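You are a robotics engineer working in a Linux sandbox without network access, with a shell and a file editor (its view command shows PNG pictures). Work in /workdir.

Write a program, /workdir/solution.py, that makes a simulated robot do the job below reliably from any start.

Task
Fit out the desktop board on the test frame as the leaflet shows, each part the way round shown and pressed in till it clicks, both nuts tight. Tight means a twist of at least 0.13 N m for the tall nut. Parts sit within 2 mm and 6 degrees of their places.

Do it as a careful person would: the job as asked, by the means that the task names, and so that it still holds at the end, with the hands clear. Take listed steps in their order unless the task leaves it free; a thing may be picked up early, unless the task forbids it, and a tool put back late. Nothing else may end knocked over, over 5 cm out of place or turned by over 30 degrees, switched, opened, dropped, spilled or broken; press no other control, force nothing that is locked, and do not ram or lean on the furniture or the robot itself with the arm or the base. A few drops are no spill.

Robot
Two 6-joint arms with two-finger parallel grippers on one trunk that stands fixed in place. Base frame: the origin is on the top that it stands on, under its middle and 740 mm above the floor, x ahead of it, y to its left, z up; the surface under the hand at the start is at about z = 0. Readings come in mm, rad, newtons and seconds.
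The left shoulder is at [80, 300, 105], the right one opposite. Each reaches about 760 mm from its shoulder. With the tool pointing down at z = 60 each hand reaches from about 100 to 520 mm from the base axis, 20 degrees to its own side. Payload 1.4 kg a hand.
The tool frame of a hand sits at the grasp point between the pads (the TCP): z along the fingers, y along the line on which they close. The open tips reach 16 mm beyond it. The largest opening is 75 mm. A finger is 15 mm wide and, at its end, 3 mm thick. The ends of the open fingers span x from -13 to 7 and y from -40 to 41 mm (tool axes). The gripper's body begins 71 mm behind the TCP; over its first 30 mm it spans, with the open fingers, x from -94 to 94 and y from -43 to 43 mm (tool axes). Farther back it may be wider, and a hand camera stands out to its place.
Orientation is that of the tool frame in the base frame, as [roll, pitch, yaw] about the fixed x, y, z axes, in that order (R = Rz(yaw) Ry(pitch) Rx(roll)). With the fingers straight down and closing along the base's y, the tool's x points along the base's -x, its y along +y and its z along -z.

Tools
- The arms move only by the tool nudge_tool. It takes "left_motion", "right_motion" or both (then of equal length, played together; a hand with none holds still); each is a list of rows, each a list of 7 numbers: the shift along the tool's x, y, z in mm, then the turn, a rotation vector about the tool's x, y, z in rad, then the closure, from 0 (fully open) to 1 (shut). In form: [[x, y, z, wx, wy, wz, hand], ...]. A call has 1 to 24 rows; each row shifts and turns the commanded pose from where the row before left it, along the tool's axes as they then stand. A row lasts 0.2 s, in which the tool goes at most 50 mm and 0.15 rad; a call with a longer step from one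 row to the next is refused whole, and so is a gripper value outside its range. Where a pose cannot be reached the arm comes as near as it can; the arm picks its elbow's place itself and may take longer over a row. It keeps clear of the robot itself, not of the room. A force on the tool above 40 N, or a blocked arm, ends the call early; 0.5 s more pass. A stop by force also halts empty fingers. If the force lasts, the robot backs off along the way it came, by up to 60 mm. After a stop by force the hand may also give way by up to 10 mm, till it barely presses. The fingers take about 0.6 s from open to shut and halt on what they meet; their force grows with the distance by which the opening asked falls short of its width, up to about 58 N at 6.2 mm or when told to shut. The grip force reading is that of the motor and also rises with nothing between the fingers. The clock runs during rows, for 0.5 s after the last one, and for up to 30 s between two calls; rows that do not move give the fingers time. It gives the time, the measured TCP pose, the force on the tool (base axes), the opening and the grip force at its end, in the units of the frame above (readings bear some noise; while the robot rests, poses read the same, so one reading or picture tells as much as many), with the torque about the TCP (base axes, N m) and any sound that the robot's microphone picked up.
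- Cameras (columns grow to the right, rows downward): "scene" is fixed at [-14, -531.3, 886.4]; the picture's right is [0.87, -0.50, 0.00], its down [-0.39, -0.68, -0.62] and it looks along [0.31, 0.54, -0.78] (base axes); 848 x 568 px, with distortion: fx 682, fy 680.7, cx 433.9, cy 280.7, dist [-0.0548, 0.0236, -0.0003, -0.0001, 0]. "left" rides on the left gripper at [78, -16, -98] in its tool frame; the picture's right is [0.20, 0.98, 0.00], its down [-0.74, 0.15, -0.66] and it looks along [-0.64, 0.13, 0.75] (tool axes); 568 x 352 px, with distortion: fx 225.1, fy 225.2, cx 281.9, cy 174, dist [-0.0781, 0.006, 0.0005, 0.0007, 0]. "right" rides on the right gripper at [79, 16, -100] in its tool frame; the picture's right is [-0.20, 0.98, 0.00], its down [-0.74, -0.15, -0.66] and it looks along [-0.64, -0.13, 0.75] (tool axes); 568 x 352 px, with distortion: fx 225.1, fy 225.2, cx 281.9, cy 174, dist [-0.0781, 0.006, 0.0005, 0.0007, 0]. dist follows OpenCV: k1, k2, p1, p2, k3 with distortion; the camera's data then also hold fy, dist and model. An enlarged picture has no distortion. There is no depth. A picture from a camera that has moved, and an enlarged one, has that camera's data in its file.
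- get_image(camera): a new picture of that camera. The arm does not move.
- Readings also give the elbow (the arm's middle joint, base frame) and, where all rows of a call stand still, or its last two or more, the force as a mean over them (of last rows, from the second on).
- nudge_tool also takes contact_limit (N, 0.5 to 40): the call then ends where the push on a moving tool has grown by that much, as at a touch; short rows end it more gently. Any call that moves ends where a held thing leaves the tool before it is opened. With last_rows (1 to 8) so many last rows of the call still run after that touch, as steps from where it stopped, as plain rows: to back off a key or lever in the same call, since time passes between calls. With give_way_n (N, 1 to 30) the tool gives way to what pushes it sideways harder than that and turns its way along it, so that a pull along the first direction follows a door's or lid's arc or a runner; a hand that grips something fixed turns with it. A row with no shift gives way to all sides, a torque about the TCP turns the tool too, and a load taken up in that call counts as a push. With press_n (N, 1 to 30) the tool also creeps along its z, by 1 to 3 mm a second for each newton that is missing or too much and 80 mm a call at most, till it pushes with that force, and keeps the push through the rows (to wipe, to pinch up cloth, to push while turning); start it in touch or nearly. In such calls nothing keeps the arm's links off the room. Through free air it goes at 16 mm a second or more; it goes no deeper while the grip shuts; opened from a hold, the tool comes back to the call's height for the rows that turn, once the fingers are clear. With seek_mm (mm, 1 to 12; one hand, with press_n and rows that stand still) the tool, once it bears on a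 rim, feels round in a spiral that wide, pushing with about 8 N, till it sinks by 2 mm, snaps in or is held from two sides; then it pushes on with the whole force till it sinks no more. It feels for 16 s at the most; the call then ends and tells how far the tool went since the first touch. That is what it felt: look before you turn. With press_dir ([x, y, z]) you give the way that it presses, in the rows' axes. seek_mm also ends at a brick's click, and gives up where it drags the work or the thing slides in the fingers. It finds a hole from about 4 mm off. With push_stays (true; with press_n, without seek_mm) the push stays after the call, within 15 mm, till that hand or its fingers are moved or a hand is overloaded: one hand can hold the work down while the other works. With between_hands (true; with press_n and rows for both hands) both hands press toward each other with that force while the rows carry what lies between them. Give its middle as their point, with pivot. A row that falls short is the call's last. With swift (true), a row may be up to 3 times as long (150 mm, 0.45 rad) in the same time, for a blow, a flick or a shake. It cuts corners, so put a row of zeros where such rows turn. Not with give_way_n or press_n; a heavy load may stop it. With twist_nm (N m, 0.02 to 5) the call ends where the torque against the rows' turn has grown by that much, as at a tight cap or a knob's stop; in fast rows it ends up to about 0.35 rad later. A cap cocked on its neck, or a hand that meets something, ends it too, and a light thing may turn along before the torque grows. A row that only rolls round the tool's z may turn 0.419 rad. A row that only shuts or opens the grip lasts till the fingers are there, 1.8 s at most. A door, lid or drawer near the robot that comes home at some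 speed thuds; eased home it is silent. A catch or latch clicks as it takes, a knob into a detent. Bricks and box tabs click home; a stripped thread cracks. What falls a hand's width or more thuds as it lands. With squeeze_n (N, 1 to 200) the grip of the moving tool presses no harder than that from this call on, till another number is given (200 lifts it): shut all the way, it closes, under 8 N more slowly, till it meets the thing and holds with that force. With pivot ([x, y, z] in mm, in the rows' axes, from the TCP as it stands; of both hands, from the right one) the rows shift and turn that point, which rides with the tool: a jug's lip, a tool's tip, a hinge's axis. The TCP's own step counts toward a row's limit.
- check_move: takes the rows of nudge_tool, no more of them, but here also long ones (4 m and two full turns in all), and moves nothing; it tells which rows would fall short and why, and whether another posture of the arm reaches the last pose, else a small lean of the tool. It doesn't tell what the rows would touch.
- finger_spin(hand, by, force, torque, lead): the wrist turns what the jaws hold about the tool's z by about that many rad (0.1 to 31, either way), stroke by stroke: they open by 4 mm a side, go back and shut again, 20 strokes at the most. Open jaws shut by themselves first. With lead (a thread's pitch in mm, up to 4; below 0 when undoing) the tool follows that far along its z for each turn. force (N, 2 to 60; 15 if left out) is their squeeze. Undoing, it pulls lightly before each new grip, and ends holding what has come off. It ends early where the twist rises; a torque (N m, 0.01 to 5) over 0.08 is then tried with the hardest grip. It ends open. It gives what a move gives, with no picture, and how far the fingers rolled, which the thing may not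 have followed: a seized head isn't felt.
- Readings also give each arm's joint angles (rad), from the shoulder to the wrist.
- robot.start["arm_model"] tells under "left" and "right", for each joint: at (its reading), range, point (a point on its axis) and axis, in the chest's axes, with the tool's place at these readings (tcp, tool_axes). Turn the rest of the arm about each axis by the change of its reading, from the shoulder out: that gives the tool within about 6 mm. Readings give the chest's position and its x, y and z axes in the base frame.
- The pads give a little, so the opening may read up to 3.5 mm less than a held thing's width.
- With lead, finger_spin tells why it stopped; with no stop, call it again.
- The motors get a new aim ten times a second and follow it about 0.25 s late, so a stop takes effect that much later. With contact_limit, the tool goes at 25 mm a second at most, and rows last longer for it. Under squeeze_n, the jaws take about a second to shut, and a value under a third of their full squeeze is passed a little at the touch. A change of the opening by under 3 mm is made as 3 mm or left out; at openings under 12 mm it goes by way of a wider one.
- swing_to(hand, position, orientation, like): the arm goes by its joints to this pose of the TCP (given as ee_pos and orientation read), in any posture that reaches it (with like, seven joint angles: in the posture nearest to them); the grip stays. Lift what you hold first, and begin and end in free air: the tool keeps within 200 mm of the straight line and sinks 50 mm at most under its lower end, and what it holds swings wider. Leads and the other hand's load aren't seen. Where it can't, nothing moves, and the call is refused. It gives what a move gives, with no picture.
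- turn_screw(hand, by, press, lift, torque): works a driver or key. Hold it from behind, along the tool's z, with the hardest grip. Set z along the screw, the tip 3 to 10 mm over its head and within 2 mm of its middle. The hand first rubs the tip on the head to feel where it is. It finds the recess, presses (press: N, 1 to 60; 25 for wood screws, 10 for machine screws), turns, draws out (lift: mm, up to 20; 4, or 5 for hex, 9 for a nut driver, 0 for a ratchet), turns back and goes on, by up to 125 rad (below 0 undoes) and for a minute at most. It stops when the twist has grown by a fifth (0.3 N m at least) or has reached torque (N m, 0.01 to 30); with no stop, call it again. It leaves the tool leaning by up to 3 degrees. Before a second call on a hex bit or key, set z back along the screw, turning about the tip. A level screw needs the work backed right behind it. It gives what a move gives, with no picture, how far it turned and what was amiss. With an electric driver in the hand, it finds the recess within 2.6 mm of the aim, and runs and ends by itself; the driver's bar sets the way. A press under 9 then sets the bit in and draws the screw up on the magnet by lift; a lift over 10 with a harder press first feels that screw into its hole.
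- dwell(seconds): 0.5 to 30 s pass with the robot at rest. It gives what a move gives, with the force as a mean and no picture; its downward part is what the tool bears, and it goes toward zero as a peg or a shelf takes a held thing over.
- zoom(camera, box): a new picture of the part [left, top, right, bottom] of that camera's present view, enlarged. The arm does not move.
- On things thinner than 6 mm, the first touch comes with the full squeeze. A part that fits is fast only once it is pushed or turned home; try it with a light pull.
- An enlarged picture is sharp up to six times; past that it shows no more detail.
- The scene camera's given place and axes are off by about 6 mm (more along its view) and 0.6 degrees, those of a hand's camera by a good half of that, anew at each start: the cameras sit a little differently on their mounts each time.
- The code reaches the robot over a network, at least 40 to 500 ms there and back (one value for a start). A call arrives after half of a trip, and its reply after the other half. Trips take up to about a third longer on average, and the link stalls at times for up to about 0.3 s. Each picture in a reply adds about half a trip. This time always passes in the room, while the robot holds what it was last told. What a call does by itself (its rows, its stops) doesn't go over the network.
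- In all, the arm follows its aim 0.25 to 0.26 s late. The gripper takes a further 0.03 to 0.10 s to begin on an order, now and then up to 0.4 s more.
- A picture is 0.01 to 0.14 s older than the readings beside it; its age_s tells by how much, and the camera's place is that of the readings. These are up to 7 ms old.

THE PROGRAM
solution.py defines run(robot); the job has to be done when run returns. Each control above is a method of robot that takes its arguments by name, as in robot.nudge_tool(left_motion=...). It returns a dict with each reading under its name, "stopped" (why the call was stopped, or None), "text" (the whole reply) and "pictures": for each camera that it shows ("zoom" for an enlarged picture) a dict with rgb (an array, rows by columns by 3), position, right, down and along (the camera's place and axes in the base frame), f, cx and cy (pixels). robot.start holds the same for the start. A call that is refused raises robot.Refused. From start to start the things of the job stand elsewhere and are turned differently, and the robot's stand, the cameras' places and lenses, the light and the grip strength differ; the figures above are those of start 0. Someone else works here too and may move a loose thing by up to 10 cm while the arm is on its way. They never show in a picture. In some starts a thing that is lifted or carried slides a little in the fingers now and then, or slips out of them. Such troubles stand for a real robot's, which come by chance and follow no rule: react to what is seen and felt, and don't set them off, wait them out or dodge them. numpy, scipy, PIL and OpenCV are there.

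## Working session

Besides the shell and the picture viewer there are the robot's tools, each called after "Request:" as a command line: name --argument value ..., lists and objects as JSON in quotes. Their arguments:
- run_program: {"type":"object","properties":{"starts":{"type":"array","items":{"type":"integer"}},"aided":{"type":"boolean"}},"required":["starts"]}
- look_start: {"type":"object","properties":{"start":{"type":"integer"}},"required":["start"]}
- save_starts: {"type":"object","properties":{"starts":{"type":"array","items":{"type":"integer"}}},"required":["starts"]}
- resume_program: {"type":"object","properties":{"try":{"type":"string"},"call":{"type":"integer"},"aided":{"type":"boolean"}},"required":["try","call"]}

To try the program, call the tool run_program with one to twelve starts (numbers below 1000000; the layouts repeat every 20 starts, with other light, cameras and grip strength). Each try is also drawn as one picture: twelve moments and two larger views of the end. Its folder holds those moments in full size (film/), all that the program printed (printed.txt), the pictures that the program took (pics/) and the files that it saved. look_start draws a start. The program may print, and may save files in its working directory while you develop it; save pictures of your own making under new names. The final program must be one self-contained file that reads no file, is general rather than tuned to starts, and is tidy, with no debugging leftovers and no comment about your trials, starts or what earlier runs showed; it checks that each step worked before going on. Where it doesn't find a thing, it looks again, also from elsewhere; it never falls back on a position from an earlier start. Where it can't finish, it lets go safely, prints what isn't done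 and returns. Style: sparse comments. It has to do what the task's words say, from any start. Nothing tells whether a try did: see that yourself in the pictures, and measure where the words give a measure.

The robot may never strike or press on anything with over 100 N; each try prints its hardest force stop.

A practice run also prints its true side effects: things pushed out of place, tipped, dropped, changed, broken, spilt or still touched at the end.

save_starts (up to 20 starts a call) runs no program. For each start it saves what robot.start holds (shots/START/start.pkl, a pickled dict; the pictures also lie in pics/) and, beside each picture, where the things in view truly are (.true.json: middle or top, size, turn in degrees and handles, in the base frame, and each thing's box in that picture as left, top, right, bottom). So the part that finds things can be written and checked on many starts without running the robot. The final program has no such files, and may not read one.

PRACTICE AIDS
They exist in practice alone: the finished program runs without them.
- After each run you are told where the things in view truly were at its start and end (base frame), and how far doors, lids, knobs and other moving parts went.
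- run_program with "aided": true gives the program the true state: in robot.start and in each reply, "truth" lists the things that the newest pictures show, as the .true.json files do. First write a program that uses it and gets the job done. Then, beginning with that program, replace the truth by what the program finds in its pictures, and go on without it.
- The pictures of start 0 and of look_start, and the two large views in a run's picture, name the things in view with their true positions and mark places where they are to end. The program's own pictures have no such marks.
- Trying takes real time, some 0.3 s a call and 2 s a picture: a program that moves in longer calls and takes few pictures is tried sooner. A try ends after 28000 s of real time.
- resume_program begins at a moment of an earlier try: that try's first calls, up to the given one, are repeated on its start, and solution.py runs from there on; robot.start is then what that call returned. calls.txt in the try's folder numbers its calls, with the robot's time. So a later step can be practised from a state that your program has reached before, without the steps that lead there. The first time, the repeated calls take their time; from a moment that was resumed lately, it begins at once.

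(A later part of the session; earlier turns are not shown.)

```bash
cd /workdir; cat src/i_plan.py src/j_handle.py
```

```text
# ---------------------------------------------------------------- planning grips

STANDOFF, LIFT, HANDOVER = 28.0, 30.0, 1.6


@lru_cache(maxsize=None)
def clears_part(arm, part, grip, slack):
    """Whether a hand that opens by slack touches the part with its pads only."""
    hand = hand_model(arm.side, round(grip.width + 1), slack=slack)
    return hand.distance(app(inv(grip.G), part.shape.cloud(2.5)), 1) > 0.1


@lru_cache(maxsize=None)
def middle_grips(arm, part):
    """A sample of the grips in which a hand may hold a part between two handovers, with their costs."""
    grips = (part.grips[k] for k in np.random.default_rng(2).permutation(len(part.grips)))
    return [(grip.cost, grip) for grip in itertools.islice((g for g in grips if clears_part(arm, part, g, 12.0)), 150)]


def hands_apart(arm, grip, other):
    """The room between two hands on one part."""
    M, rooms = inv(grip.G) @ other.G, []
    for side, a, b, T in (arm.side, grip, other, M), (-arm.side, other, grip, inv(M)):
        hand = hand_model(side, round(a.width), slack=12.0)
        rooms.append(hand.distance(app(T, hand_cloud(-side, b.width)), 8))
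        if rooms[-1] < 1.5:
            break
    return min(rooms)


class Planner(Surveyor):
    """Chooses grips: one to pick a part up, one to fit it, and handovers between them."""

    def access(self, arm, part, T, grip, scene, lenient=False):
        """The cost of a grip on a part at T, and how wide to open for it; if lenient, the fingers may brush things."""
        tool, best = T @ grip.G, (np.inf, None)
        lift, give, margin = (0.5 * LIFT, 1.6, 0.0) if lenient else (LIFT, 0.0, 0.04)
        q = arm.joints(np.array([tool, tool @ shift(0, 0, -STANDOFF), shift(0, 0, lift) @ tool]))
        cost = grip.cost + np.max(arm.strain(q, margin))
        if not np.isfinite(cost):
            return best
        posture = Posture(arm, q[0], grip.width)
        room, own = posture.from_scene(scene, 4) + give, posture.from_itself(25)
        for slack, extra in (6.0, 0.5), (10.0, 0.15), (16.0, 0):
            opening = min(grip.width + slack, OPEN)
            if room > 0 and clears_part(arm, part, grip.plain, slack):
                room = min(room, clearance(app(tool, hand_cloud(arm.side, opening)), scene, 4) + give)
                if room > 0:
                    best = min(best, (cost + extra + 0.9 / (room + 0.5) - 0.2, opening))
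        if best[1] is None or own < -4 * give or posture.links_apart(Posture(arm.other, PARKED, OPEN)) < 0:
            return np.inf, None
        unseen = self.hidden(tool @ shift(0, 0, -STANDOFF) @ arm.eye, part.outline(T), scene)
        return best[0] + 3 * unseen ** 3 + 1 - own / 25, best[1]

    def opening_for(self, arm, part, T, grip):
        openings = (self.access(arm, part, T, grip, self.scene(part), lenient)[1] for lenient in (False, True))
        return next(filter(None, openings), min(grip.width + 7, OPEN))

    def options(self, arm, part, T, grips, fitting, most, lenient=False):
        """Costs of the grips that an arm can have on a part at T, the cheapest first."""
        if not grips:
            return []
        scene, tools = self.scene(part), T @ np.array([grip.G for grip in grips])
        lean = np.arccos(np.clip(-tools[:, 2, 2], -1, 1))
        penalty = np.where(lean < part.lean + 0.1 * lenient, 4 * lean ** 2, np.inf) if fitting else lean ** 2
        rough, found = penalty + arm.strain(arm.joints(tools), 0) + [grip.cost for grip in grips], []
        for k in np.argsort(rough):
            if len(found) == most or rough[k] == np.inf:
                break
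            cost = self.access(arm, part, T, grips[k], scene, lenient)[0]
            if cost < np.inf:
                found.append((cost + penalty[k], grips[k]))
        return sorted(found, key=lambda option: option[0])

    def meeting(self, arm, part, grip, other):
        """The part's pose in which it can pass from the arm's grip to the other arm's, or None."""
        chance = np.random.default_rng(1)
        T = arm.base @ pose(Rotation.random(6000, chance).as_matrix(),
                            chance.uniform([140, -110, 110], [300, 110, 260], (6000, 3))) @ shift(-part.shape.centre)
        back = shift(0, 0, -STANDOFF - 10)
        q = [hand.joints(T @ g.G @ move) for move in (HERE, back) for hand, g in ((arm, grip), (arm.other, other))]
        cost = sum(hand.strain(j) for hand, j in zip((arm, arm.other) * 2, q)) / 2
        cost += 0.1 * sum(np.sum((j[:, 4:] - [PI / 2, 0]) ** 2, 1) for j in q[:2])
        cost = np.nan_to_num(cost + (T[:, 2, 3] - 100) / 150, nan=np.inf, posinf=np.inf)
        scene = self.scene(part)
        for k in np.argsort(cost)[:60]:
            if cost[k] < np.inf:
                a, b = Posture(arm, q[0][k], grip.width), Posture(arm.other, q[1][k], other.width + 16)
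                if (min(a.cloud[:, 2].min(), b.cloud[:, 2].min()) > 45 and a.links_apart(b) > 5
                        and min(a.room(scene, 25), b.room(scene, 25)) >= 25):
                    return T[k]
        return None

    def relay(self, part, hands, layers, bound):
        """The cheapest way through layers of (cost, grip), one for each hand in turn; handovers are tested lazily."""
        grips = [[grip for _, grip in layer] for layer in layers]
        costs = [np.array([cost for cost, _ in layer]) for layer in layers]
        axes = [np.array([grip.G[:3, 2] for grip in layer]) for layer in grips]
        steps, tested = [np.where(a @ b.T < 0.55, HANDOVER, np.inf) for a, b in zip(axes, axes[1:])], set()
        for _ in range(4000):
            totals = [costs[0]]
            for cost, matrix in zip(costs[1:], steps):
                totals.append(np.min(totals[-1][:, None] + matrix, 0) + cost)
            way = [totals[-1].argmin()]
            if totals[-1][way[0]] >= bound:
                break
            for total, matrix in zip(totals[-2::-1], steps[::-1]):
                way.insert(0, np.argmin(total + matrix[:, way[0]]))
            tests = [(stage, k, way[k], way[k + 1]) for stage in (0, 1) for k in range(len(steps))]
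            stage, k, i, j = test = next((test for test in tests if test not in tested), (None,) * 4)
            if stage is None:
                return totals[-1].min(), [(hand, layer[i]) for hand, layer, i in zip(hands, grips, way)]
            tested.add(test)
            if stage == 0:
                room = hands_apart(hands[k], grips[k][i], grips[k + 1][j])
                steps[k][i, j] += 2 / room - 0.25 if room >= 1.5 else np.inf
            elif self.meeting(hands[k], part, grips[k][i], grips[k + 1][j]) is None:
                steps[k][i, j] = np.inf
        return np.inf, None

    def plan(self, part, T=None):
        """The cheapest chain of (arm, grip) to the part's seat, from the pose T or else from its holder; or None."""
        ends, starts, plans = {}, {}, [(np.inf, None)]
        for arm in self.arms:
            fitting = [grip for grip in part.grips if grip.fits]
            found = self.options(arm, part, part.above(part.drop), fitting, True, 72 // part.turns)
            ends[arm] = [(cost, grip.moved(S @ grip.G)) for cost, grip in found for S in part.twins]
            if T is not None:
                starts[arm] = self.options(arm, part, T, part.grips, False, 100)
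                costs = {grip: cost - grip.cost for cost, grip in ends[arm]}
                direct = [(cost + costs[grip], grip) for cost, grip in self.options(arm, part, T, list(costs), False, 40)]
            else:
                starts[arm] = [(0.0, part.grip)] * (part.holder is arm)
                direct = [(0.5 * cost - 0.5, part.grip) for cost, _ in self.endings(part)] * (part.holder is arm)
            plans += [(cost, [(arm, grip)]) for cost, grip in direct]
        best = min(plans, key=lambda plan: plan[0])
        for count, arm in itertools.product((1, 2, 3), self.arms):
            hands = [arm, arm.other] * 2
            if starts[arm] and ends[hands[count]] and count * HANDOVER + 0.3 < best[0]:
                layers = [starts[arm], *(middle_grips(hand, part) for hand in hands[1:count]), ends[hands[count]]]
                best = min(best, self.relay(part, hands, layers, best[0] - 0.3), key=lambda plan: plan[0])
        self.cost = best[0]
        return best[1]

    def endings(self, part):
        """The ways to seat a part as it is held: their costs, and its grip as seen from the seat."""
        grips = [part.grip.moved(S @ part.grip.G) for S in part.twins if part.grip.fits]
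        return self.options(part.holder, part, part.above(part.drop), grips, True, 24, True)

    def lodgings(self, arm, part, grip):
        """Poses in which a hand can lay a part on a free place of the mat: the handiest first, aslant if need be."""
        rests = (np.array(part.rests)[:, None] @ part.twins[:, :3, :3]).reshape(-1, 3, 3)
        rests = rests[np.argsort(rests[:, 2] @ grip.G[:3, 2], kind="stable")[:4]]
        places, scene = plane((-130, -350), (111, 351), 20, MAT_Z).reshape(-1, 1, 3), self.scene(part)
        taken = self.loose(part) + [(HOLDERS, HERE), (part.shape, part.source)]
        others = cKDTree(np.vstack([app(T, shape.cloud(6)) for shape, T in taken])[:, :2])
        for slant in 0, 0.5, 1:
            R = np.array([rmat(slant * unit(np.cross(EZ, rest @ grip.G[:3, 2]))) @ rest for rest in rests])
            R = (rz(np.arange(12) * PI / 6)[:, None] @ R).reshape(-1, 3, 3)
            P = (part.outline(HERE) - part.shape.centre) @ np.swapaxes(R, 1, 2)
            T = pose(R, places - R @ part.shape.centre - P[..., 2].min(1)[:, None] * EZ).reshape(-1, 4, 4)
            room = others.query((places[:, None] + P)[..., :2], distance_upper_bound=25)[0].min(-1).ravel()
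            tools = T @ grip.G
            cost = (arm.strain(arm.joints(tools)) + 2 * tools[:, 2, 2] - np.minimum(room, 25) / 10
                    + np.hypot(T[:, 0, 3] + 20, abs(T[:, 1, 3]) - 230) / 150)
            cost = np.where((room > 7 + 8 * slant) & (abs(T[:, 1, 3]) > 140) & np.isfinite(cost), cost, np.inf)
            yield from (T[k] for k in np.argsort(cost)[:150]
                        if cost[k] < np.inf and self.access(arm, part, T[k], grip, scene, True)[1])


# ---------------------------------------------------------------- handling parts

SURE, DOUBTFUL = 0.68, 0.57


def settled(part, T):
    """A lying part's pose, moved to where it touches the bench if it nearly does."""
    room = clearance(app(T, part.shape.cloud(2.5)), [(FIXTURES, HERE), (TABLE, HERE)], 5)
    return shift(0, 0, -room) @ T if abs(room) < 4 and ground(*T[:2, 3]) < 0 else T


def slides(part):
    """Poses that a held part may have after sliding between the pads."""
    pads = part.holder.tool @ shift(0, 0, 10)
    return [pads @ pose(ry(turn), move) @ inv(pads) @ part.now
            for turn in (0, 0.2, -0.2, 0.5, -0.5) for move in (0 * EZ, 6 * EZ, -5 * EZ, 6 * EX, -6 * EX)]


def better(fit, others, margin):
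    """A fit, or the best of some others if it meets more edges by a margin."""
    return max([fit, *others], key=lambda other: other.edges + margin * (other is fit))


class Handler(Planner):
    """Picks parts up, passes them between the hands and lays them down, by sight."""

    def around(self, part):
        return [(TABLE, HERE)] + self.loose(part)

    def nearer_arm(self, p):
        return self.left if app(inv(self.left.base), p)[1] > 0 else self.right

    def aim(self, arm, part, points, cost, later=None):
        """Takes the arm's camera to where it sees the points well."""
        near = max(140.0, 1.3 * norm(np.ptp(points, axis=0)))
        self.visit(arm, points, near + np.array([0, 50, 110, 190]), cost, [part], later)

    def inspect(self, part):
        """Fits a part that is not held to two close pictures from different sides."""
        arm = self.nearer_arm(part.T[:3, 3])
        self.park(arm.other)
        views, points, first = [], part.outline(), np.zeros(3)
        for _ in range(2):
            self.aim(arm, part, points, lambda ways, q: 6 * (ways[:, 2] - 0.8) ** 2 + 3 * (ways @ first - 0.45) ** 2)
            views.append(self.shoot(arm, points, 18))
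            first = unit(views[-1].C[:3, 3] - points.mean(0))
        fits = [try_pose(part.shape, part.T @ pose(rz(roll)), views, self.around(part), blur, 0.3)
                for roll in part.rolls for blur in (2.5, 5)]
        if max(fit.trust for fit in fits) < SURE:
            tries = [(0 * EX, PI), *itertools.product((6 * EX, -6 * EX, 6 * EY, -6 * EY), (0.25, -0.25))]
            fits += [try_pose(part.shape, shift(move) @ turned(part.T, rz(turn), app(part.T, part.shape.centre)), views,
                              self.around(part), 2.5, 0.3) for move, turn in tries]
        return max(fits, key=lambda fit: fit.trust)

    def sight(self, part, arms, points, spares, blur, anchor=None):
        """Fits a part and the cameras to new pictures, and corrects the arms' places by that.

        With an anchor, the cameras are also laid on the fixtures and have to meet that share of their edges.
        """
        holder, views = part.holder, []
        for arm in arms:
            views += [self.shoot(arm, P, spare, arm) for P, spare in zip(points, spares)]
        for view in views:
            view.doubt = np.diag(np.repeat([0.4 + 0.6 * blur, 0.002 + 0.003 * blur], 3))

        def fit_from(T, spread, blur):
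            return Fit(part.shape, T, spread, views, self.around(part), blur, anchor is not None, holder, 0.2)

        if holder:
            rolls = part.rolls if gap(part.now, part.seat)[0] > 20 else [0]
            fit, *rolled = (fit_from(*part.pinched(part.now @ pose(rz(roll)), part.spread), blur) for roll in rolls)
            fit, wide = better(fit, rolled, 0.03), widen(part.spread, 2, 0.06)
            if fit.edges < 0.6:
                fit = better(fit, (fit_from(*part.pinched(T, wide), 2.5) for T in slides(part)), 0.06)
                fit = better(fit, [fit_from(part.now, wide, 2.5)], 0.12)
        elif part.planted:
            T, spread = part.snug()
            fit = better(fit_from(T, spread, blur), [fit_from(part.seat, spread, blur)], 0.03)
            fit = better(fit, [fit_from(part.T, spread_of(T, 1, 2.5, 0.05, 0.05), blur)], 0.1)
        else:
            fit = fit_from(part.T, part.spread, blur)
        fit.good = fit.edges > 0.45 and fit.colours > 0.25 and fit.anchored >= (anchor or 0)
        if fit.good:
            for arm, move in {view.arm: C @ inv(view.rough) for view, C in zip(views, fit.cameras)}.items():
                arm.fix = rigid(move @ arm.fix)
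            part.T, part.spread = rigid(fit.T), widen(fit.spread, 0.1, 0.003)
            if holder:
                part.grip = part.grip.moved(inv(part.T) @ holder.tool)
        return fit

    def close_on(self, arm, part, grip):
        """Takes an open hand from its standoff to the grip, by sight, and shuts it; on a wide part gently at first."""
        for back in 12, 0:
            blind = not part.holder and self.hidden(arm.tool @ arm.eye, part.outline(), self.loose(part)) > 0.7
            if not (blind or self.sight(part, [arm] + [part.holder] * bool(part.holder), [part.outline()], [10],
                                        2.5 if back else 1, None if part.holder else 0).good):
                raise Trouble(f"the {part.name} is not where it was")
            self.line(arm, part.T @ grip.G @ shift(0, 0, -back), 4 if back else 2)
        for squeeze in (9, 200) if grip.width > 16 else (200,):
            if self.jaws(arm, 0, squeeze_n=squeeze)["stopped"] or arm.opening > grip.width + 3.5:
                raise Trouble(f"the fingers do not shut on the {part.name}")
        if arm.opening < grip.empty:
            raise Trouble(f"the {part.name} is not between the fingers")

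    def take_up(self, arm, part, grip):
        if part.holder:
            part.holder.load = None
        arm.load, part.holder, part.grip = part, arm, grip.moved(inv(part.T) @ arm.tool)
        part.spread = widen(part.spread, 1.0, 0.04)

    def check_hold(self, part):
        """Measures how a part sits in the hand, with the other hand's camera too if need be."""
        arm = part.holder
        if self.sight(part, [arm], [part.outline()], [10], 2).good:
            return
        own = unit((arm.tool @ arm.eye)[:3, 3] - part.now[:3, 3])
        self.aim(arm.other, part, part.outline(), lambda ways, q: 3 * (ways @ own) ** 2)
        if not self.sight(part, self.arms, [part.outline()], [25], 3).good:
            if arm.opening > 1:
                self.lay_down(part)
            else:
                self.release(arm)
            part.lost = True
            raise Trouble(f"the {part.name} is not seen in the hand")

    def grasp(self, part, arm, grip):
        self.park(arm.other)
        self.jaws(arm, self.opening_for(arm, part, part.T, grip))
        self.travel(arm, arm.joints(part.T @ grip.G @ shift(0, 0, -STANDOFF)))
        self.close_on(arm, part, grip)
        self.take_up(arm, part, grip)

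    def pick(self, part, arm, grip):
        """Takes a part and lifts it; one that leans in a holder is set upright first, or it would jam."""
        part.source = part.T
        self.grasp(part, arm, grip)
        start = turned(arm.tool, swing(part.T[:3, 2], EZ) if part.T[2, 2] > 0.98 else UP, part.T[:3, 3])
        self.follow(arm, straight(arm.tool, start, 2) + straight(start, shift(0, 0, LIFT) @ start, 6))
        if arm.force[2] < -10 and arm.tool[2, 3] < start[2, 3] + LIFT - 5:
            self.line(arm, start, 4)
            self.let_go(part)
            raise Trouble(f"the {part.name} sticks")
        self.check_hold(part)

    def hand_over(self, part, grip):
        giver, taker = part.holder, part.holder.other
        T = self.meeting(giver, part, part.grip, grip)
        if T is None:
            raise Trouble(f"the hands find no place to pass the {part.name}")
        self.park(taker)
        self.travel(giver, giver.joints(T @ part.grip.G))
        part.T = part.now
        self.jaws(taker, min(grip.width + 12, OPEN))
        self.travel(taker, taker.joints(part.T @ grip.G @ shift(0, 0, -STANDOFF - 10)))
        self.close_on(taker, part, grip)
        self.take_up(taker, part, grip)
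        self.jaws(giver, min(giver.opening + 14, OPEN))
        self.line(giver, giver.tool @ shift(0, 0, -STANDOFF - 10), 10)
        self.check_hold(part)

    def let_go(self, part):
        arm = part.holder
        opening = self.opening_for(arm, part, shift(0, 0, 1) @ part.now, part.grip)
        self.release(arm)
        self.jaws(arm, opening)
        self.line(arm, arm.tool @ shift(0, 0, -STANDOFF), 8)

    def lay_down(self, part):
        """Puts a held part on the mat, if possible where a way to its seat starts."""
        arm, places = part.holder, list(itertools.islice(self.lodgings(part.holder, part, part.grip), 5))
        if not places:
            raise Trouble(f"there is no place to lay the {part.name}")
        T = next((T for T in places if self.plan(part, T)), places[0])
        self.park(arm.other)
        self.travel(arm, arm.joints(shift(0, 0, LIFT) @ T @ part.grip.G))
        self.line(arm, shift(0, 0, 1.5) @ T @ part.grip.G, 3)
        self.let_go(part)
```

```bash
cd /workdir; cat src/k_fit.py; cat src/f_arm.py
```

```text
# ---------------------------------------------------------------- fitting parts

# A row's turn of a nut, how far the thread takes it in that turn, and the twist that counts as tight.
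STROKE, LEAD, TIGHT = 0.143, 0.016, 0.25
ASKEW = 1.4


class Fitter(Handler):
    """Brings held parts into their sockets, presses them home and tightens the nuts."""
    eyes = ()

    @staticmethod
    def foot(part):
        """Points around the part's foot, from its socket's rim up to where it hovers."""
        P = part.shape.cloud(part.shape.radius / 3)
        P = P[P[:, 2] < 9] * [1, 1, 0]
        return np.vstack([app(part.above(height), P) for height in (part.entry, part.entry + 10)])

    def watch(self, part, blur=1.2):
        """Measures a part at its socket."""
        part.spread = widen(part.spread, 0.3 * blur, 0.008 * blur)
        points = [np.vstack([part.outline(), self.foot(part)]), self.foot(part)]
        if not any(self.sight(part, self.eyes, points, [30, 5], b, 0.5).good for b in (blur, 4)):
            raise Trouble(f"the {part.name} is not seen at its socket")
        return part.offset()

    def second_eye(self, arm, part):
        """Brings the other hand's camera to where it sees the socket from another side."""
        own, self.eyes = unit((arm.tool @ arm.eye)[:3, 3] - part.seat[:3, 3]), [arm]
        later = arm.joints(part.above(part.drop) @ part.grip.G) if part.holder else None
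        with suppress(Trouble):
            self.aim(arm.other, part, self.foot(part),
                     lambda ways, q: 3 * (ways @ own) ** 2 + 3 * (ways[:, 2] - 0.45) ** 2, later)
            self.eyes = self.arms

    def stands(self, part):
        """Whether fresh looks from two sides show a part in its socket."""
        arm = self.nearer_arm(part.seat[:3, 3])
        self.park(arm.other)
        self.aim(arm, part, part.outline(), lambda ways, q: 4 * (ways[:, 2] - 0.75) ** 2)
        self.second_eye(arm, part)
        with suppress(Trouble):
            self.watch(part, 2.5)
            return part.entered()
        return False

    def fit_for_socket(self, part):
        """The best grip, as seen from the seat, that a held part's present one amounts to."""
        for _, grip in self.endings(part):
            return grip
        raise Trouble(f"the {part.name} has shifted in the fingers")

    def hover(self, part):
        """Carries the part over its socket."""
        arm, grip = part.holder, self.fit_for_socket(part)
        part.grip, part.spread = grip, widen(np.zeros((6, 6)), 1.0, 0.03)
        self.park(arm.other)
        self.travel(arm, arm.joints(part.above(part.entry + 24) @ grip.G))
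        self.check_hold(part)
        self.fit_for_socket(part)
        part.spread = widen(part.spread, 1.5, 0.03)
        self.second_eye(arm, part)

    def steer(self, part, height):
        """Lines a held part up with its socket, at a height over its seat."""
        arm = part.holder
        for k in range(9):
            aside, above, lean = self.watch(part, 1.2 if k > 1 else 2.5)
            if aside < 0.6 + 0.04 * k * k and lean < 0.02 + 0.001 * k * k and abs(above - height) < 2.5 + 0.2 * k:
                return
            if not k:
                self.fit_for_socket(part)
            T = part.above(height) @ part.grip.G
            if k > 1 and aside < 2.5:
                T[:2, 3] -= 0.45 * (part.seat - part.T)[:2, 3]
            self.descend(arm, T)
        raise Trouble(f"the {part.name} does not line up with its socket")

    def headroom(self, part):
        """How far a held part can sink till it is low enough to be dropped, or the fingertips meet the socket."""
        return min(part.offset()[1] - part.drop, self.posture(part.holder).cloud[:, 2].min() - part.seat[2, 3])

    def insert(self, part):
        """Lowers a held part into its socket; if it stays on the rim, it feels for the way in, and then starts over."""
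        arm = part.holder
        for _ in range(4):
            self.steer(part, part.entry + 3)
            for seeking in False, True:
                if part.drop:
                    self.line(arm, shift(0, 0, -0.5 - self.headroom(part)) @ arm.tool, 1)
                elif seeking:
                    self.press(arm, 9, 8, seek_mm=2.5)
                else:
                    self.press(arm, 6, 6 + int(part.entry / 2))
                if part.clicks:
                    part.T, part.planted = part.seat, True
                    return
                aside, above, _ = self.watch(part, 2.5)
                part.planted = part.entered() or bool(part.drop) and aside < 1 and self.headroom(part) < 1.2
                if part.planted:
                    return
                if aside > 3:
                    break
            self.line(arm, shift(0, 0, max(part.entry + 6 - above, 4)) @ arm.tool, 2)
        raise Trouble(f"the {part.name} does not enter its socket")

    def push(self, part, arm, most):
        """Wiggles the part off any rim, presses ever harder till it clicks, and takes the push off again."""
        clicks = part.clicks
        if part.offset()[1] > 3:
            self.press(arm, 8, 16, 1.5 * UP[np.argmin(part.shape.high[:2])])
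        for force in 14, 22, 30:
            if force <= most and part.clicks == clicks:
                self.press(arm, force, 8)
        with suppress(Trouble):
            for _ in range(most - 30):
                if part.clicks != clicks or norm(arm.force) > most - 4:
                    break
                self.line(arm, shift(0, 0, -1.5 if most <= 40 else -7) @ arm.tool, 0.6 if most <= 40 else 4)
        self.press(arm, 1, 6)

    def shove(self, part, grips, most):
        """Takes hold of a part that stands in its socket, sets it upright and pushes it down."""
        options = [(cost, arm, grip) for arm in self.arms
                   for cost, grip in self.options(arm, part, part.T, grips, True, 4)]
        if not options:
            raise Trouble(f"no hand can take hold of the {part.name}")
        _, arm, grip = min(options, key=lambda option: option[0])
        upright, askew = swing(part.T[:3, 2], EZ), part.askew() > ASKEW
        self.grasp(part, arm, grip)
        if askew:
            self.line(arm, turned(arm.tool, upright, part.T[:3, 3]), 0.5)
        self.push(part, arm, most)
        self.let_go(part)
        self.eyes = [arm]

    def fingertips(self, part, spot):
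        """The arm and the pose for pressing on a spot with shut fingers."""
        leans = [rx(a) @ ry(b) for a, b in itertools.product(np.arange(-4, 5) * 0.13, repeat=2)]
        R = (np.array(leans)[:, None] @ rz(np.arange(12) * PI / 6) @ ry(PI)).reshape(-1, 3, 3)
        T = pose(R, spot) @ shift(-0.7, 0, -TIP)
        q = np.array([arm.joints(T) for arm in self.arms])
        cost = 8 * (1 - R[:, 2, 2] ** 2) + [arm.strain(j) + 0.1 * abs(j[:, 5]) for arm, j in zip(self.arms, q)]
        for k in np.argsort(cost, None)[:200]:
            i, j = divmod(k, len(T))
            if cost[i, j] < np.inf and Posture(self.arms[i], q[i, j], 0).room(self.scene(part), 3) > 2:
                return self.arms[i], T[j]
        raise Trouble(f"no fingertip can press the {part.name}")

    def poke(self, part, most):
        """Presses on the middle of a part's top."""
        spot = part.shape.high[2] * EZ
        arm, T = self.fingertips(part, app(part.T, spot))
        self.park(arm.other)
        self.jaws(arm, 0)
        self.travel(arm, arm.joints(shift(0, 0, 20) @ T))
        self.eyes = [arm]
        for height in 8, 1:
            self.watch(part, 2)
            self.line(arm, pose(T[:3, :3], app(part.T, spot) + height * EZ) @ shift(-0.7, 0, -TIP), 2)
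        self.push(part, arm, most)
        self.line(arm, shift(0, 0, 30) @ arm.tool, 6)
        self.second_eye(arm, part)

    def sweep(self, part):
        """An arm, and the tool's poses in a nut's frame for the longest clockwise stroke it can make."""
        G = pose(rz(-STROKE * np.arange(44)) @ ry(PI), 33 * EZ) @ shift(1, 0, -TIP)
        scene, costs = self.scene(part), []
        for arm in self.arms:
            Q = arm.joints(part.seat @ G)
            costs.append([cost if cost < np.inf and Posture(arm, q, 28).room(scene, 2) > 1 else np.inf
                          for q, cost in zip(Q, arm.strain(Q))])
        for length in 25, 19, 13, 8:
            strokes = (np.arange(len(G))[:, None] + np.arange(length)) % len(G)
            total = np.array(costs)[:, strokes].sum(-1)
            i, k = np.unravel_index(total.argmin(), total.shape)
            if total[i, k] < np.inf:
                return self.arms[i], G[strokes[k]]
        raise Trouble("no hand can turn the nut")

    def tighten(self, part):
        """Runs a nut down stroke by stroke, till it twice withstands a firm twist."""
        arm, G = self.sweep(part)
        self.park(arm.other)
        self.jaws(arm, 28)
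        self.travel(arm, arm.joints(shift(0, 0, STANDOFF) @ part.above(part.offset()[1]) @ G[0]))
        self.eyes, stops = [arm], 0
        to_go = self.watch(part, 2.5)[1]
        self.line(arm, part.above(to_go + 10) @ G[0], 4)
        for _ in range(700 // len(G)):
            height = self.watch(part, 1.5)[1]
            if stops == 2 or not part.entered():
                break
            self.line(arm, part.above(height) @ G[0], 2)
            self.jaws(arm, 0, squeeze_n=200 if min(height, to_go) < 1.2 else 15)
            if not 13 < arm.opening < 20:
                raise Trouble("the nut is not between the fingers")
            poses = [part.above(height - 0.3 - LEAD * k) @ T for k, T in enumerate(G)]
            resisted = "torque" in str(self.follow(arm, poses[1:], twist_nm=TIGHT)["stopped"])
            reached = int(np.argmin([gap(arm.tool, T)[1] for T in poses]))
            to_go -= LEAD * reached
            if not resisted or height > 1.5:
                stops = 0
            elif not stops or reached * STROKE < 1.2:
                stops += 1
            self.jaws(arm, 28)
            self.follow(arm, [shift(0, 0, min(1 + k, 4)) @ T for k, T in enumerate(poses[reached::-1][:24])])
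        self.line(arm, shift(0, 0, STANDOFF) @ arm.tool, 6)
        if stops < 2 or height > 1.5 or not part.entered():
            raise Trouble("the nut does not come tight")


# ---------------------------------------------------------------- arms

JOINT_LOW = np.array([-2.58, -1.535, 0.035, -1.535, 0.035, -2.059])
JOINT_HIGH = np.array([3.019, 2.059, 3.054, 1.535, 3.106, 2.059])
UPPER, FORE, BEND, WRIST, TCP = 264.0, np.hypot(60, 245), np.arctan2(60, 245), 74.0, np.array([44, 0, 166.35])
OPEN = 75.0
# Spreads of the arm's errors: joint offsets, base pose, camera mount, and the sag of four joints.
ERROR_SPREAD = np.r_[[0.025] * 5, 0.04, 20, 20, 4, 0.008, 0.012, 0.05, [0.5] * 3, [0.004] * 3, 8e-4, 12e-4, 4e-3, 5e-3]
SAG = np.array([10e-4, 18e-4, 7e-3, 12e-3])


def chain(side, q):
    """Shoulder, elbow, the two wrist joints and the tool's pose, in the base frame."""
    R = rz(side * q[..., 0])
    shoulder = np.array([60, -300 * side, 105]) + 20 * R[..., 0]
    elbow = shoulder + UPPER * (R @ ry(q[..., 1]))[..., 2]
    wrist = elbow + FORE * (R @ ry(q[..., 1] + q[..., 2] - BEND))[..., 2]
    R = R @ ry(q[..., 1] + q[..., 2] + q[..., 3])
    flange = wrist + WRIST * R[..., 2]
    R = R @ rx(side * (q[..., 4] - PI / 2)) @ rz(side * q[..., 5])
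    return shoulder, elbow, wrist, flange, pose(R, flange + R @ TCP)


def inverse(side, T):
    """The joint angles for tool poses in the base frame; NaN where they are too far."""
    R = T[..., :3, :3]
    w = T[..., :3, 3] - R @ TCP - [60, -300 * side, 105]
    yaw = np.arctan2(w[..., 1], w[..., 0])
    R = rz(-yaw) @ R
    pitch = np.arctan2(R[..., 0, 2], R[..., 2, 2]) % (2 * PI)
    R = ry(-pitch) @ R
    r, z = np.hypot(w[..., 0], w[..., 1]) - 20 - WRIST * np.sin(pitch), w[..., 2] - WRIST * np.cos(pitch)
    k = (r * r + z * z - UPPER ** 2 - FORE ** 2) / (2 * UPPER * FORE)
    bend = np.arccos(np.where(abs(k) < 1, k, np.nan))
    lift = np.arctan2(r, z) - np.arctan2(FORE * np.sin(bend), UPPER + FORE * np.cos(bend))
    return np.stack([side * yaw, lift, bend + BEND, pitch - lift - bend - BEND,
                     PI / 2 + side * np.arctan2(-R[..., 1, 2], R[..., 2, 2]),
                     side * np.arctan2(-R[..., 0, 1], R[..., 0, 0])], -1)


def gravity(q):
    """The weight's rough torque on joints two to five, in N m."""
    pitch, lean = q[..., 1] + q[..., 2] + q[..., 3], q[..., 4] - PI / 2
    wrist = (0.9 + 0.64 * np.cos(lean)) * np.sin(pitch)
    elbow = wrist + 4.8 * np.sin(q[..., 1] + q[..., 2] - BEND)
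    return np.stack([elbow + 7.9 * np.sin(q[..., 1]), elbow, wrist, 0.64 * np.sin(lean) * np.cos(pitch)], -1)


def link_balls(side, q):
    """Centres of balls that cover the links from the shoulder to the wrist, in the base frame."""
    shoulder, elbow, wrist, flange, _ = chain(side, q)
    knee = elbow + rz(side * q[..., 0]) @ ry(q[..., 1] + q[..., 2]) @ [-60, 0, 30]
    motor = rz(side * q[..., 0]) @ ry(q[..., 1] + q[..., 2] + q[..., 3]) @ [-62, 0, 0]
    return np.stack([*np.linspace(shoulder, elbow, 7), *np.linspace(knee, wrist, 7), (wrist + flange + motor) / 2,
                     flange, flange + motor], -2)


def leeway(q):
    """How far the joints are from their ends, and the arm from being stretched or from folding over its shoulder."""
    room, pitch = np.minimum(q - JOINT_LOW, JOINT_HIGH - q), np.cumsum(q[..., 1:4], -1) - [0, BEND, 0]
    room[..., 0] = np.minimum(room[..., 0], np.sin(pitch) @ [UPPER, FORE, WRIST] / 150)
    room[..., 2] = np.minimum(room[..., 2], (q[..., 2] - BEND - 0.3) / 2)
    room[..., 4] -= 0.25
    return room


def camera_pose(picture):
    u, _, v = np.linalg.svd(np.column_stack([picture["right"], picture["down"], picture["along"]]))
    return pose(u @ v, picture["position"])


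class Arm:
    """One arm: its readings, what its camera has taught about their errors, and a fix for the place it is at."""
    fix = HERE

    def __init__(self, name, start):
        self.name, self.side = name, 1 if name == "right" else -1
        self.take(start)
        self.lens = start["pictures"][name]
        self.mount = self.stated_mount = inv(self.reading) @ camera_pose(self.lens)
        self.rough_base = shift(-330, 0, TABLE_Z)
        self.errors, self.sightings, self.shunned = np.zeros(len(ERROR_SPREAD)), [], []
        self.gain = np.ones(3, np.float32)
        self.closure = 0.0
        self.load = self.other = None

    def take(self, reply):
        self.reading = pose(Rotation.from_euler("xyz", reply[self.name + "_orientation"]).as_matrix(),
                            reply[self.name + "_ee_pos"])
        fine, coarse = inverse(self.side, self.reading), np.delete(np.array(reply[self.name + "_joint angles"], float), 2)
        self.q = fine if np.all(abs(fine - coarse) < 0.1) else coarse
        self.opening = max(float(reply[self.name + "_opening"]), 0.0)
        self.force = np.array(reply.get(self.name + "_mean force", reply[self.name + "_force"]), float)

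    def droop(self, q):
        return self.errors[:6] + np.insert((SAG + self.errors[18:]) * gravity(q), [0, 4], 0, -1)

    @property
    def base(self):
        return self.fix @ self.rough_base @ step(self.errors[6:12])

    @property
    def eye(self):
        """The camera in the tool frame."""
        return self.mount @ step(self.errors[12:18])

    @property
    def tool(self):
        return self.tool_at(self.q)

    def tool_at(self, q):
        return self.base @ chain(self.side, q + self.droop(q))[-1]

    def joints(self, T):
        """The readings at which the tool truly stands at T."""
        q = inverse(self.side, inv(self.base) @ T)
        return q - self.droop(q - self.droop(q))

    def balls(self, q):
        return app(self.base, link_balls(self.side, q + self.droop(q)))

    def strain(self, q, margin=0.04):
        """How awkward postures are, or how like those that gave trouble; infinite where they are out of range."""
        room = leeway(q)
        cost = np.sum(np.maximum(0, 1 - room / 0.3) ** 2 + 4 * np.maximum(0, 1 - room / 0.15) ** 2, -1)
        cost += sum(1.5 * np.exp(-np.sum((q - other) ** 2, -1) / 0.4) for other in self.shunned)
        return np.where(np.all(room > margin, -1), cost, np.inf)

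    def learn(self, C, covariance):
        """Refits the errors with one more measured camera pose."""
        self.sightings.append((self.q, C, np.linalg.inv(np.linalg.cholesky(covariance + np.diag(POSE_NOISE ** 2)))))
        Q, seen, white = map(np.array, zip(*self.sightings))

        def misfit(x):
            self.errors = x * ERROR_SPREAD
            D = inv(seen) @ self.tool_at(Q) @ self.eye
            miss = np.c_[D[:, :3, 3], Rotation.from_matrix(D[:, :3, :3]).as_rotvec()]
            miss = (white @ miss[..., None])[..., 0]
            return np.r_[(miss / (1 + np.sum(miss ** 2, 1, keepdims=True) / 20) ** 0.25).ravel(), x]

        return misfit(least_squares(misfit, self.errors / ERROR_SPREAD, max_nfev=30).x)

    def doubt(self):
        """The covariance of the camera's present pose, in its own axes."""
        best, Q = self.errors, np.array([self.q] + [s[0] for s in self.sightings])
        back, slopes = inv(self.tool_at(Q) @ self.eye), []
        for change in np.diag(ERROR_SPREAD):
            self.errors = best + 1e-3 * change
            D = back @ self.tool_at(Q) @ self.eye
            slopes.append(np.c_[D[:, :3, 3], D[:, 2, 1], D[:, 0, 2], D[:, 1, 0]] / 1e-3)
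        self.errors, J = best, np.stack(slopes, -1)
        H = np.eye(len(best)) + sum((s[2] @ j).T @ (s[2] @ j) for s, j in zip(self.sightings, J[1:]))
        return J[0] @ np.linalg.solve(H, J[0].T) + np.diag(POSE_NOISE ** 2)


class Posture:
    """The room that an arm takes at readings q; a load is a shape and its pose in the tool frame.

    The robot keeps clear of itself by its readings, so the arm is also followed as it is read.
    """
    LINK = 42.0
    RADII = LINK + np.repeat([0, 30, 0], [6, 4, 7])

    def __init__(self, arm, q, opening, load=None):
        self.tool, self.balls = arm.tool_at(q), arm.balls(q)
        self.shapes, cloud = [(hand_model(arm.side, round(opening)), self.tool)], hand_cloud(arm.side, opening)
        if load:
            self.shapes.append((load[0], self.tool @ load[1]))
            cloud = np.vstack([cloud, app(load[1], load[0].cloud(4))])
        self.cloud = app(self.tool, cloud)
        self.true = self.cloud[::3], self.balls
        self.as_read = app(chain(arm.side, q)[-1], cloud[::3]), link_balls(arm.side, q)
        self.berths = self.LINK + np.where((cloud[::3, 2:] > -90) & (cloud[::3, 2:] < -45), 15, 7)

    def from_itself(self, reach):
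        cloud, balls = self.as_read
        return min(np.min(cdist(cloud, balls[:12]) - self.berths), STAND.distance(cloud, reach))

    def from_scene(self, scene, reach):
        return min(clearance(self.cloud, scene, reach), clearance(self.balls[8:], scene, reach + self.LINK) - self.LINK)

    def room(self, scene, reach):
        return min(self.from_itself(reach), self.from_scene(scene, reach))

    def links_apart(self, other):
        return min(min(np.min(cdist(balls, others) - self.RADII - self.RADII[:, None]),
                       np.min(cdist(cloud, others) - self.RADII), np.min(cdist(points, balls) - self.RADII))
                   for (cloud, balls), (points, others) in ((self.true, other.true), (self.as_read, other.as_read))) - 10

    def apart(self, other, reach):
        return min(self.links_apart(other), clearance(self.cloud, other.shapes, reach))
```

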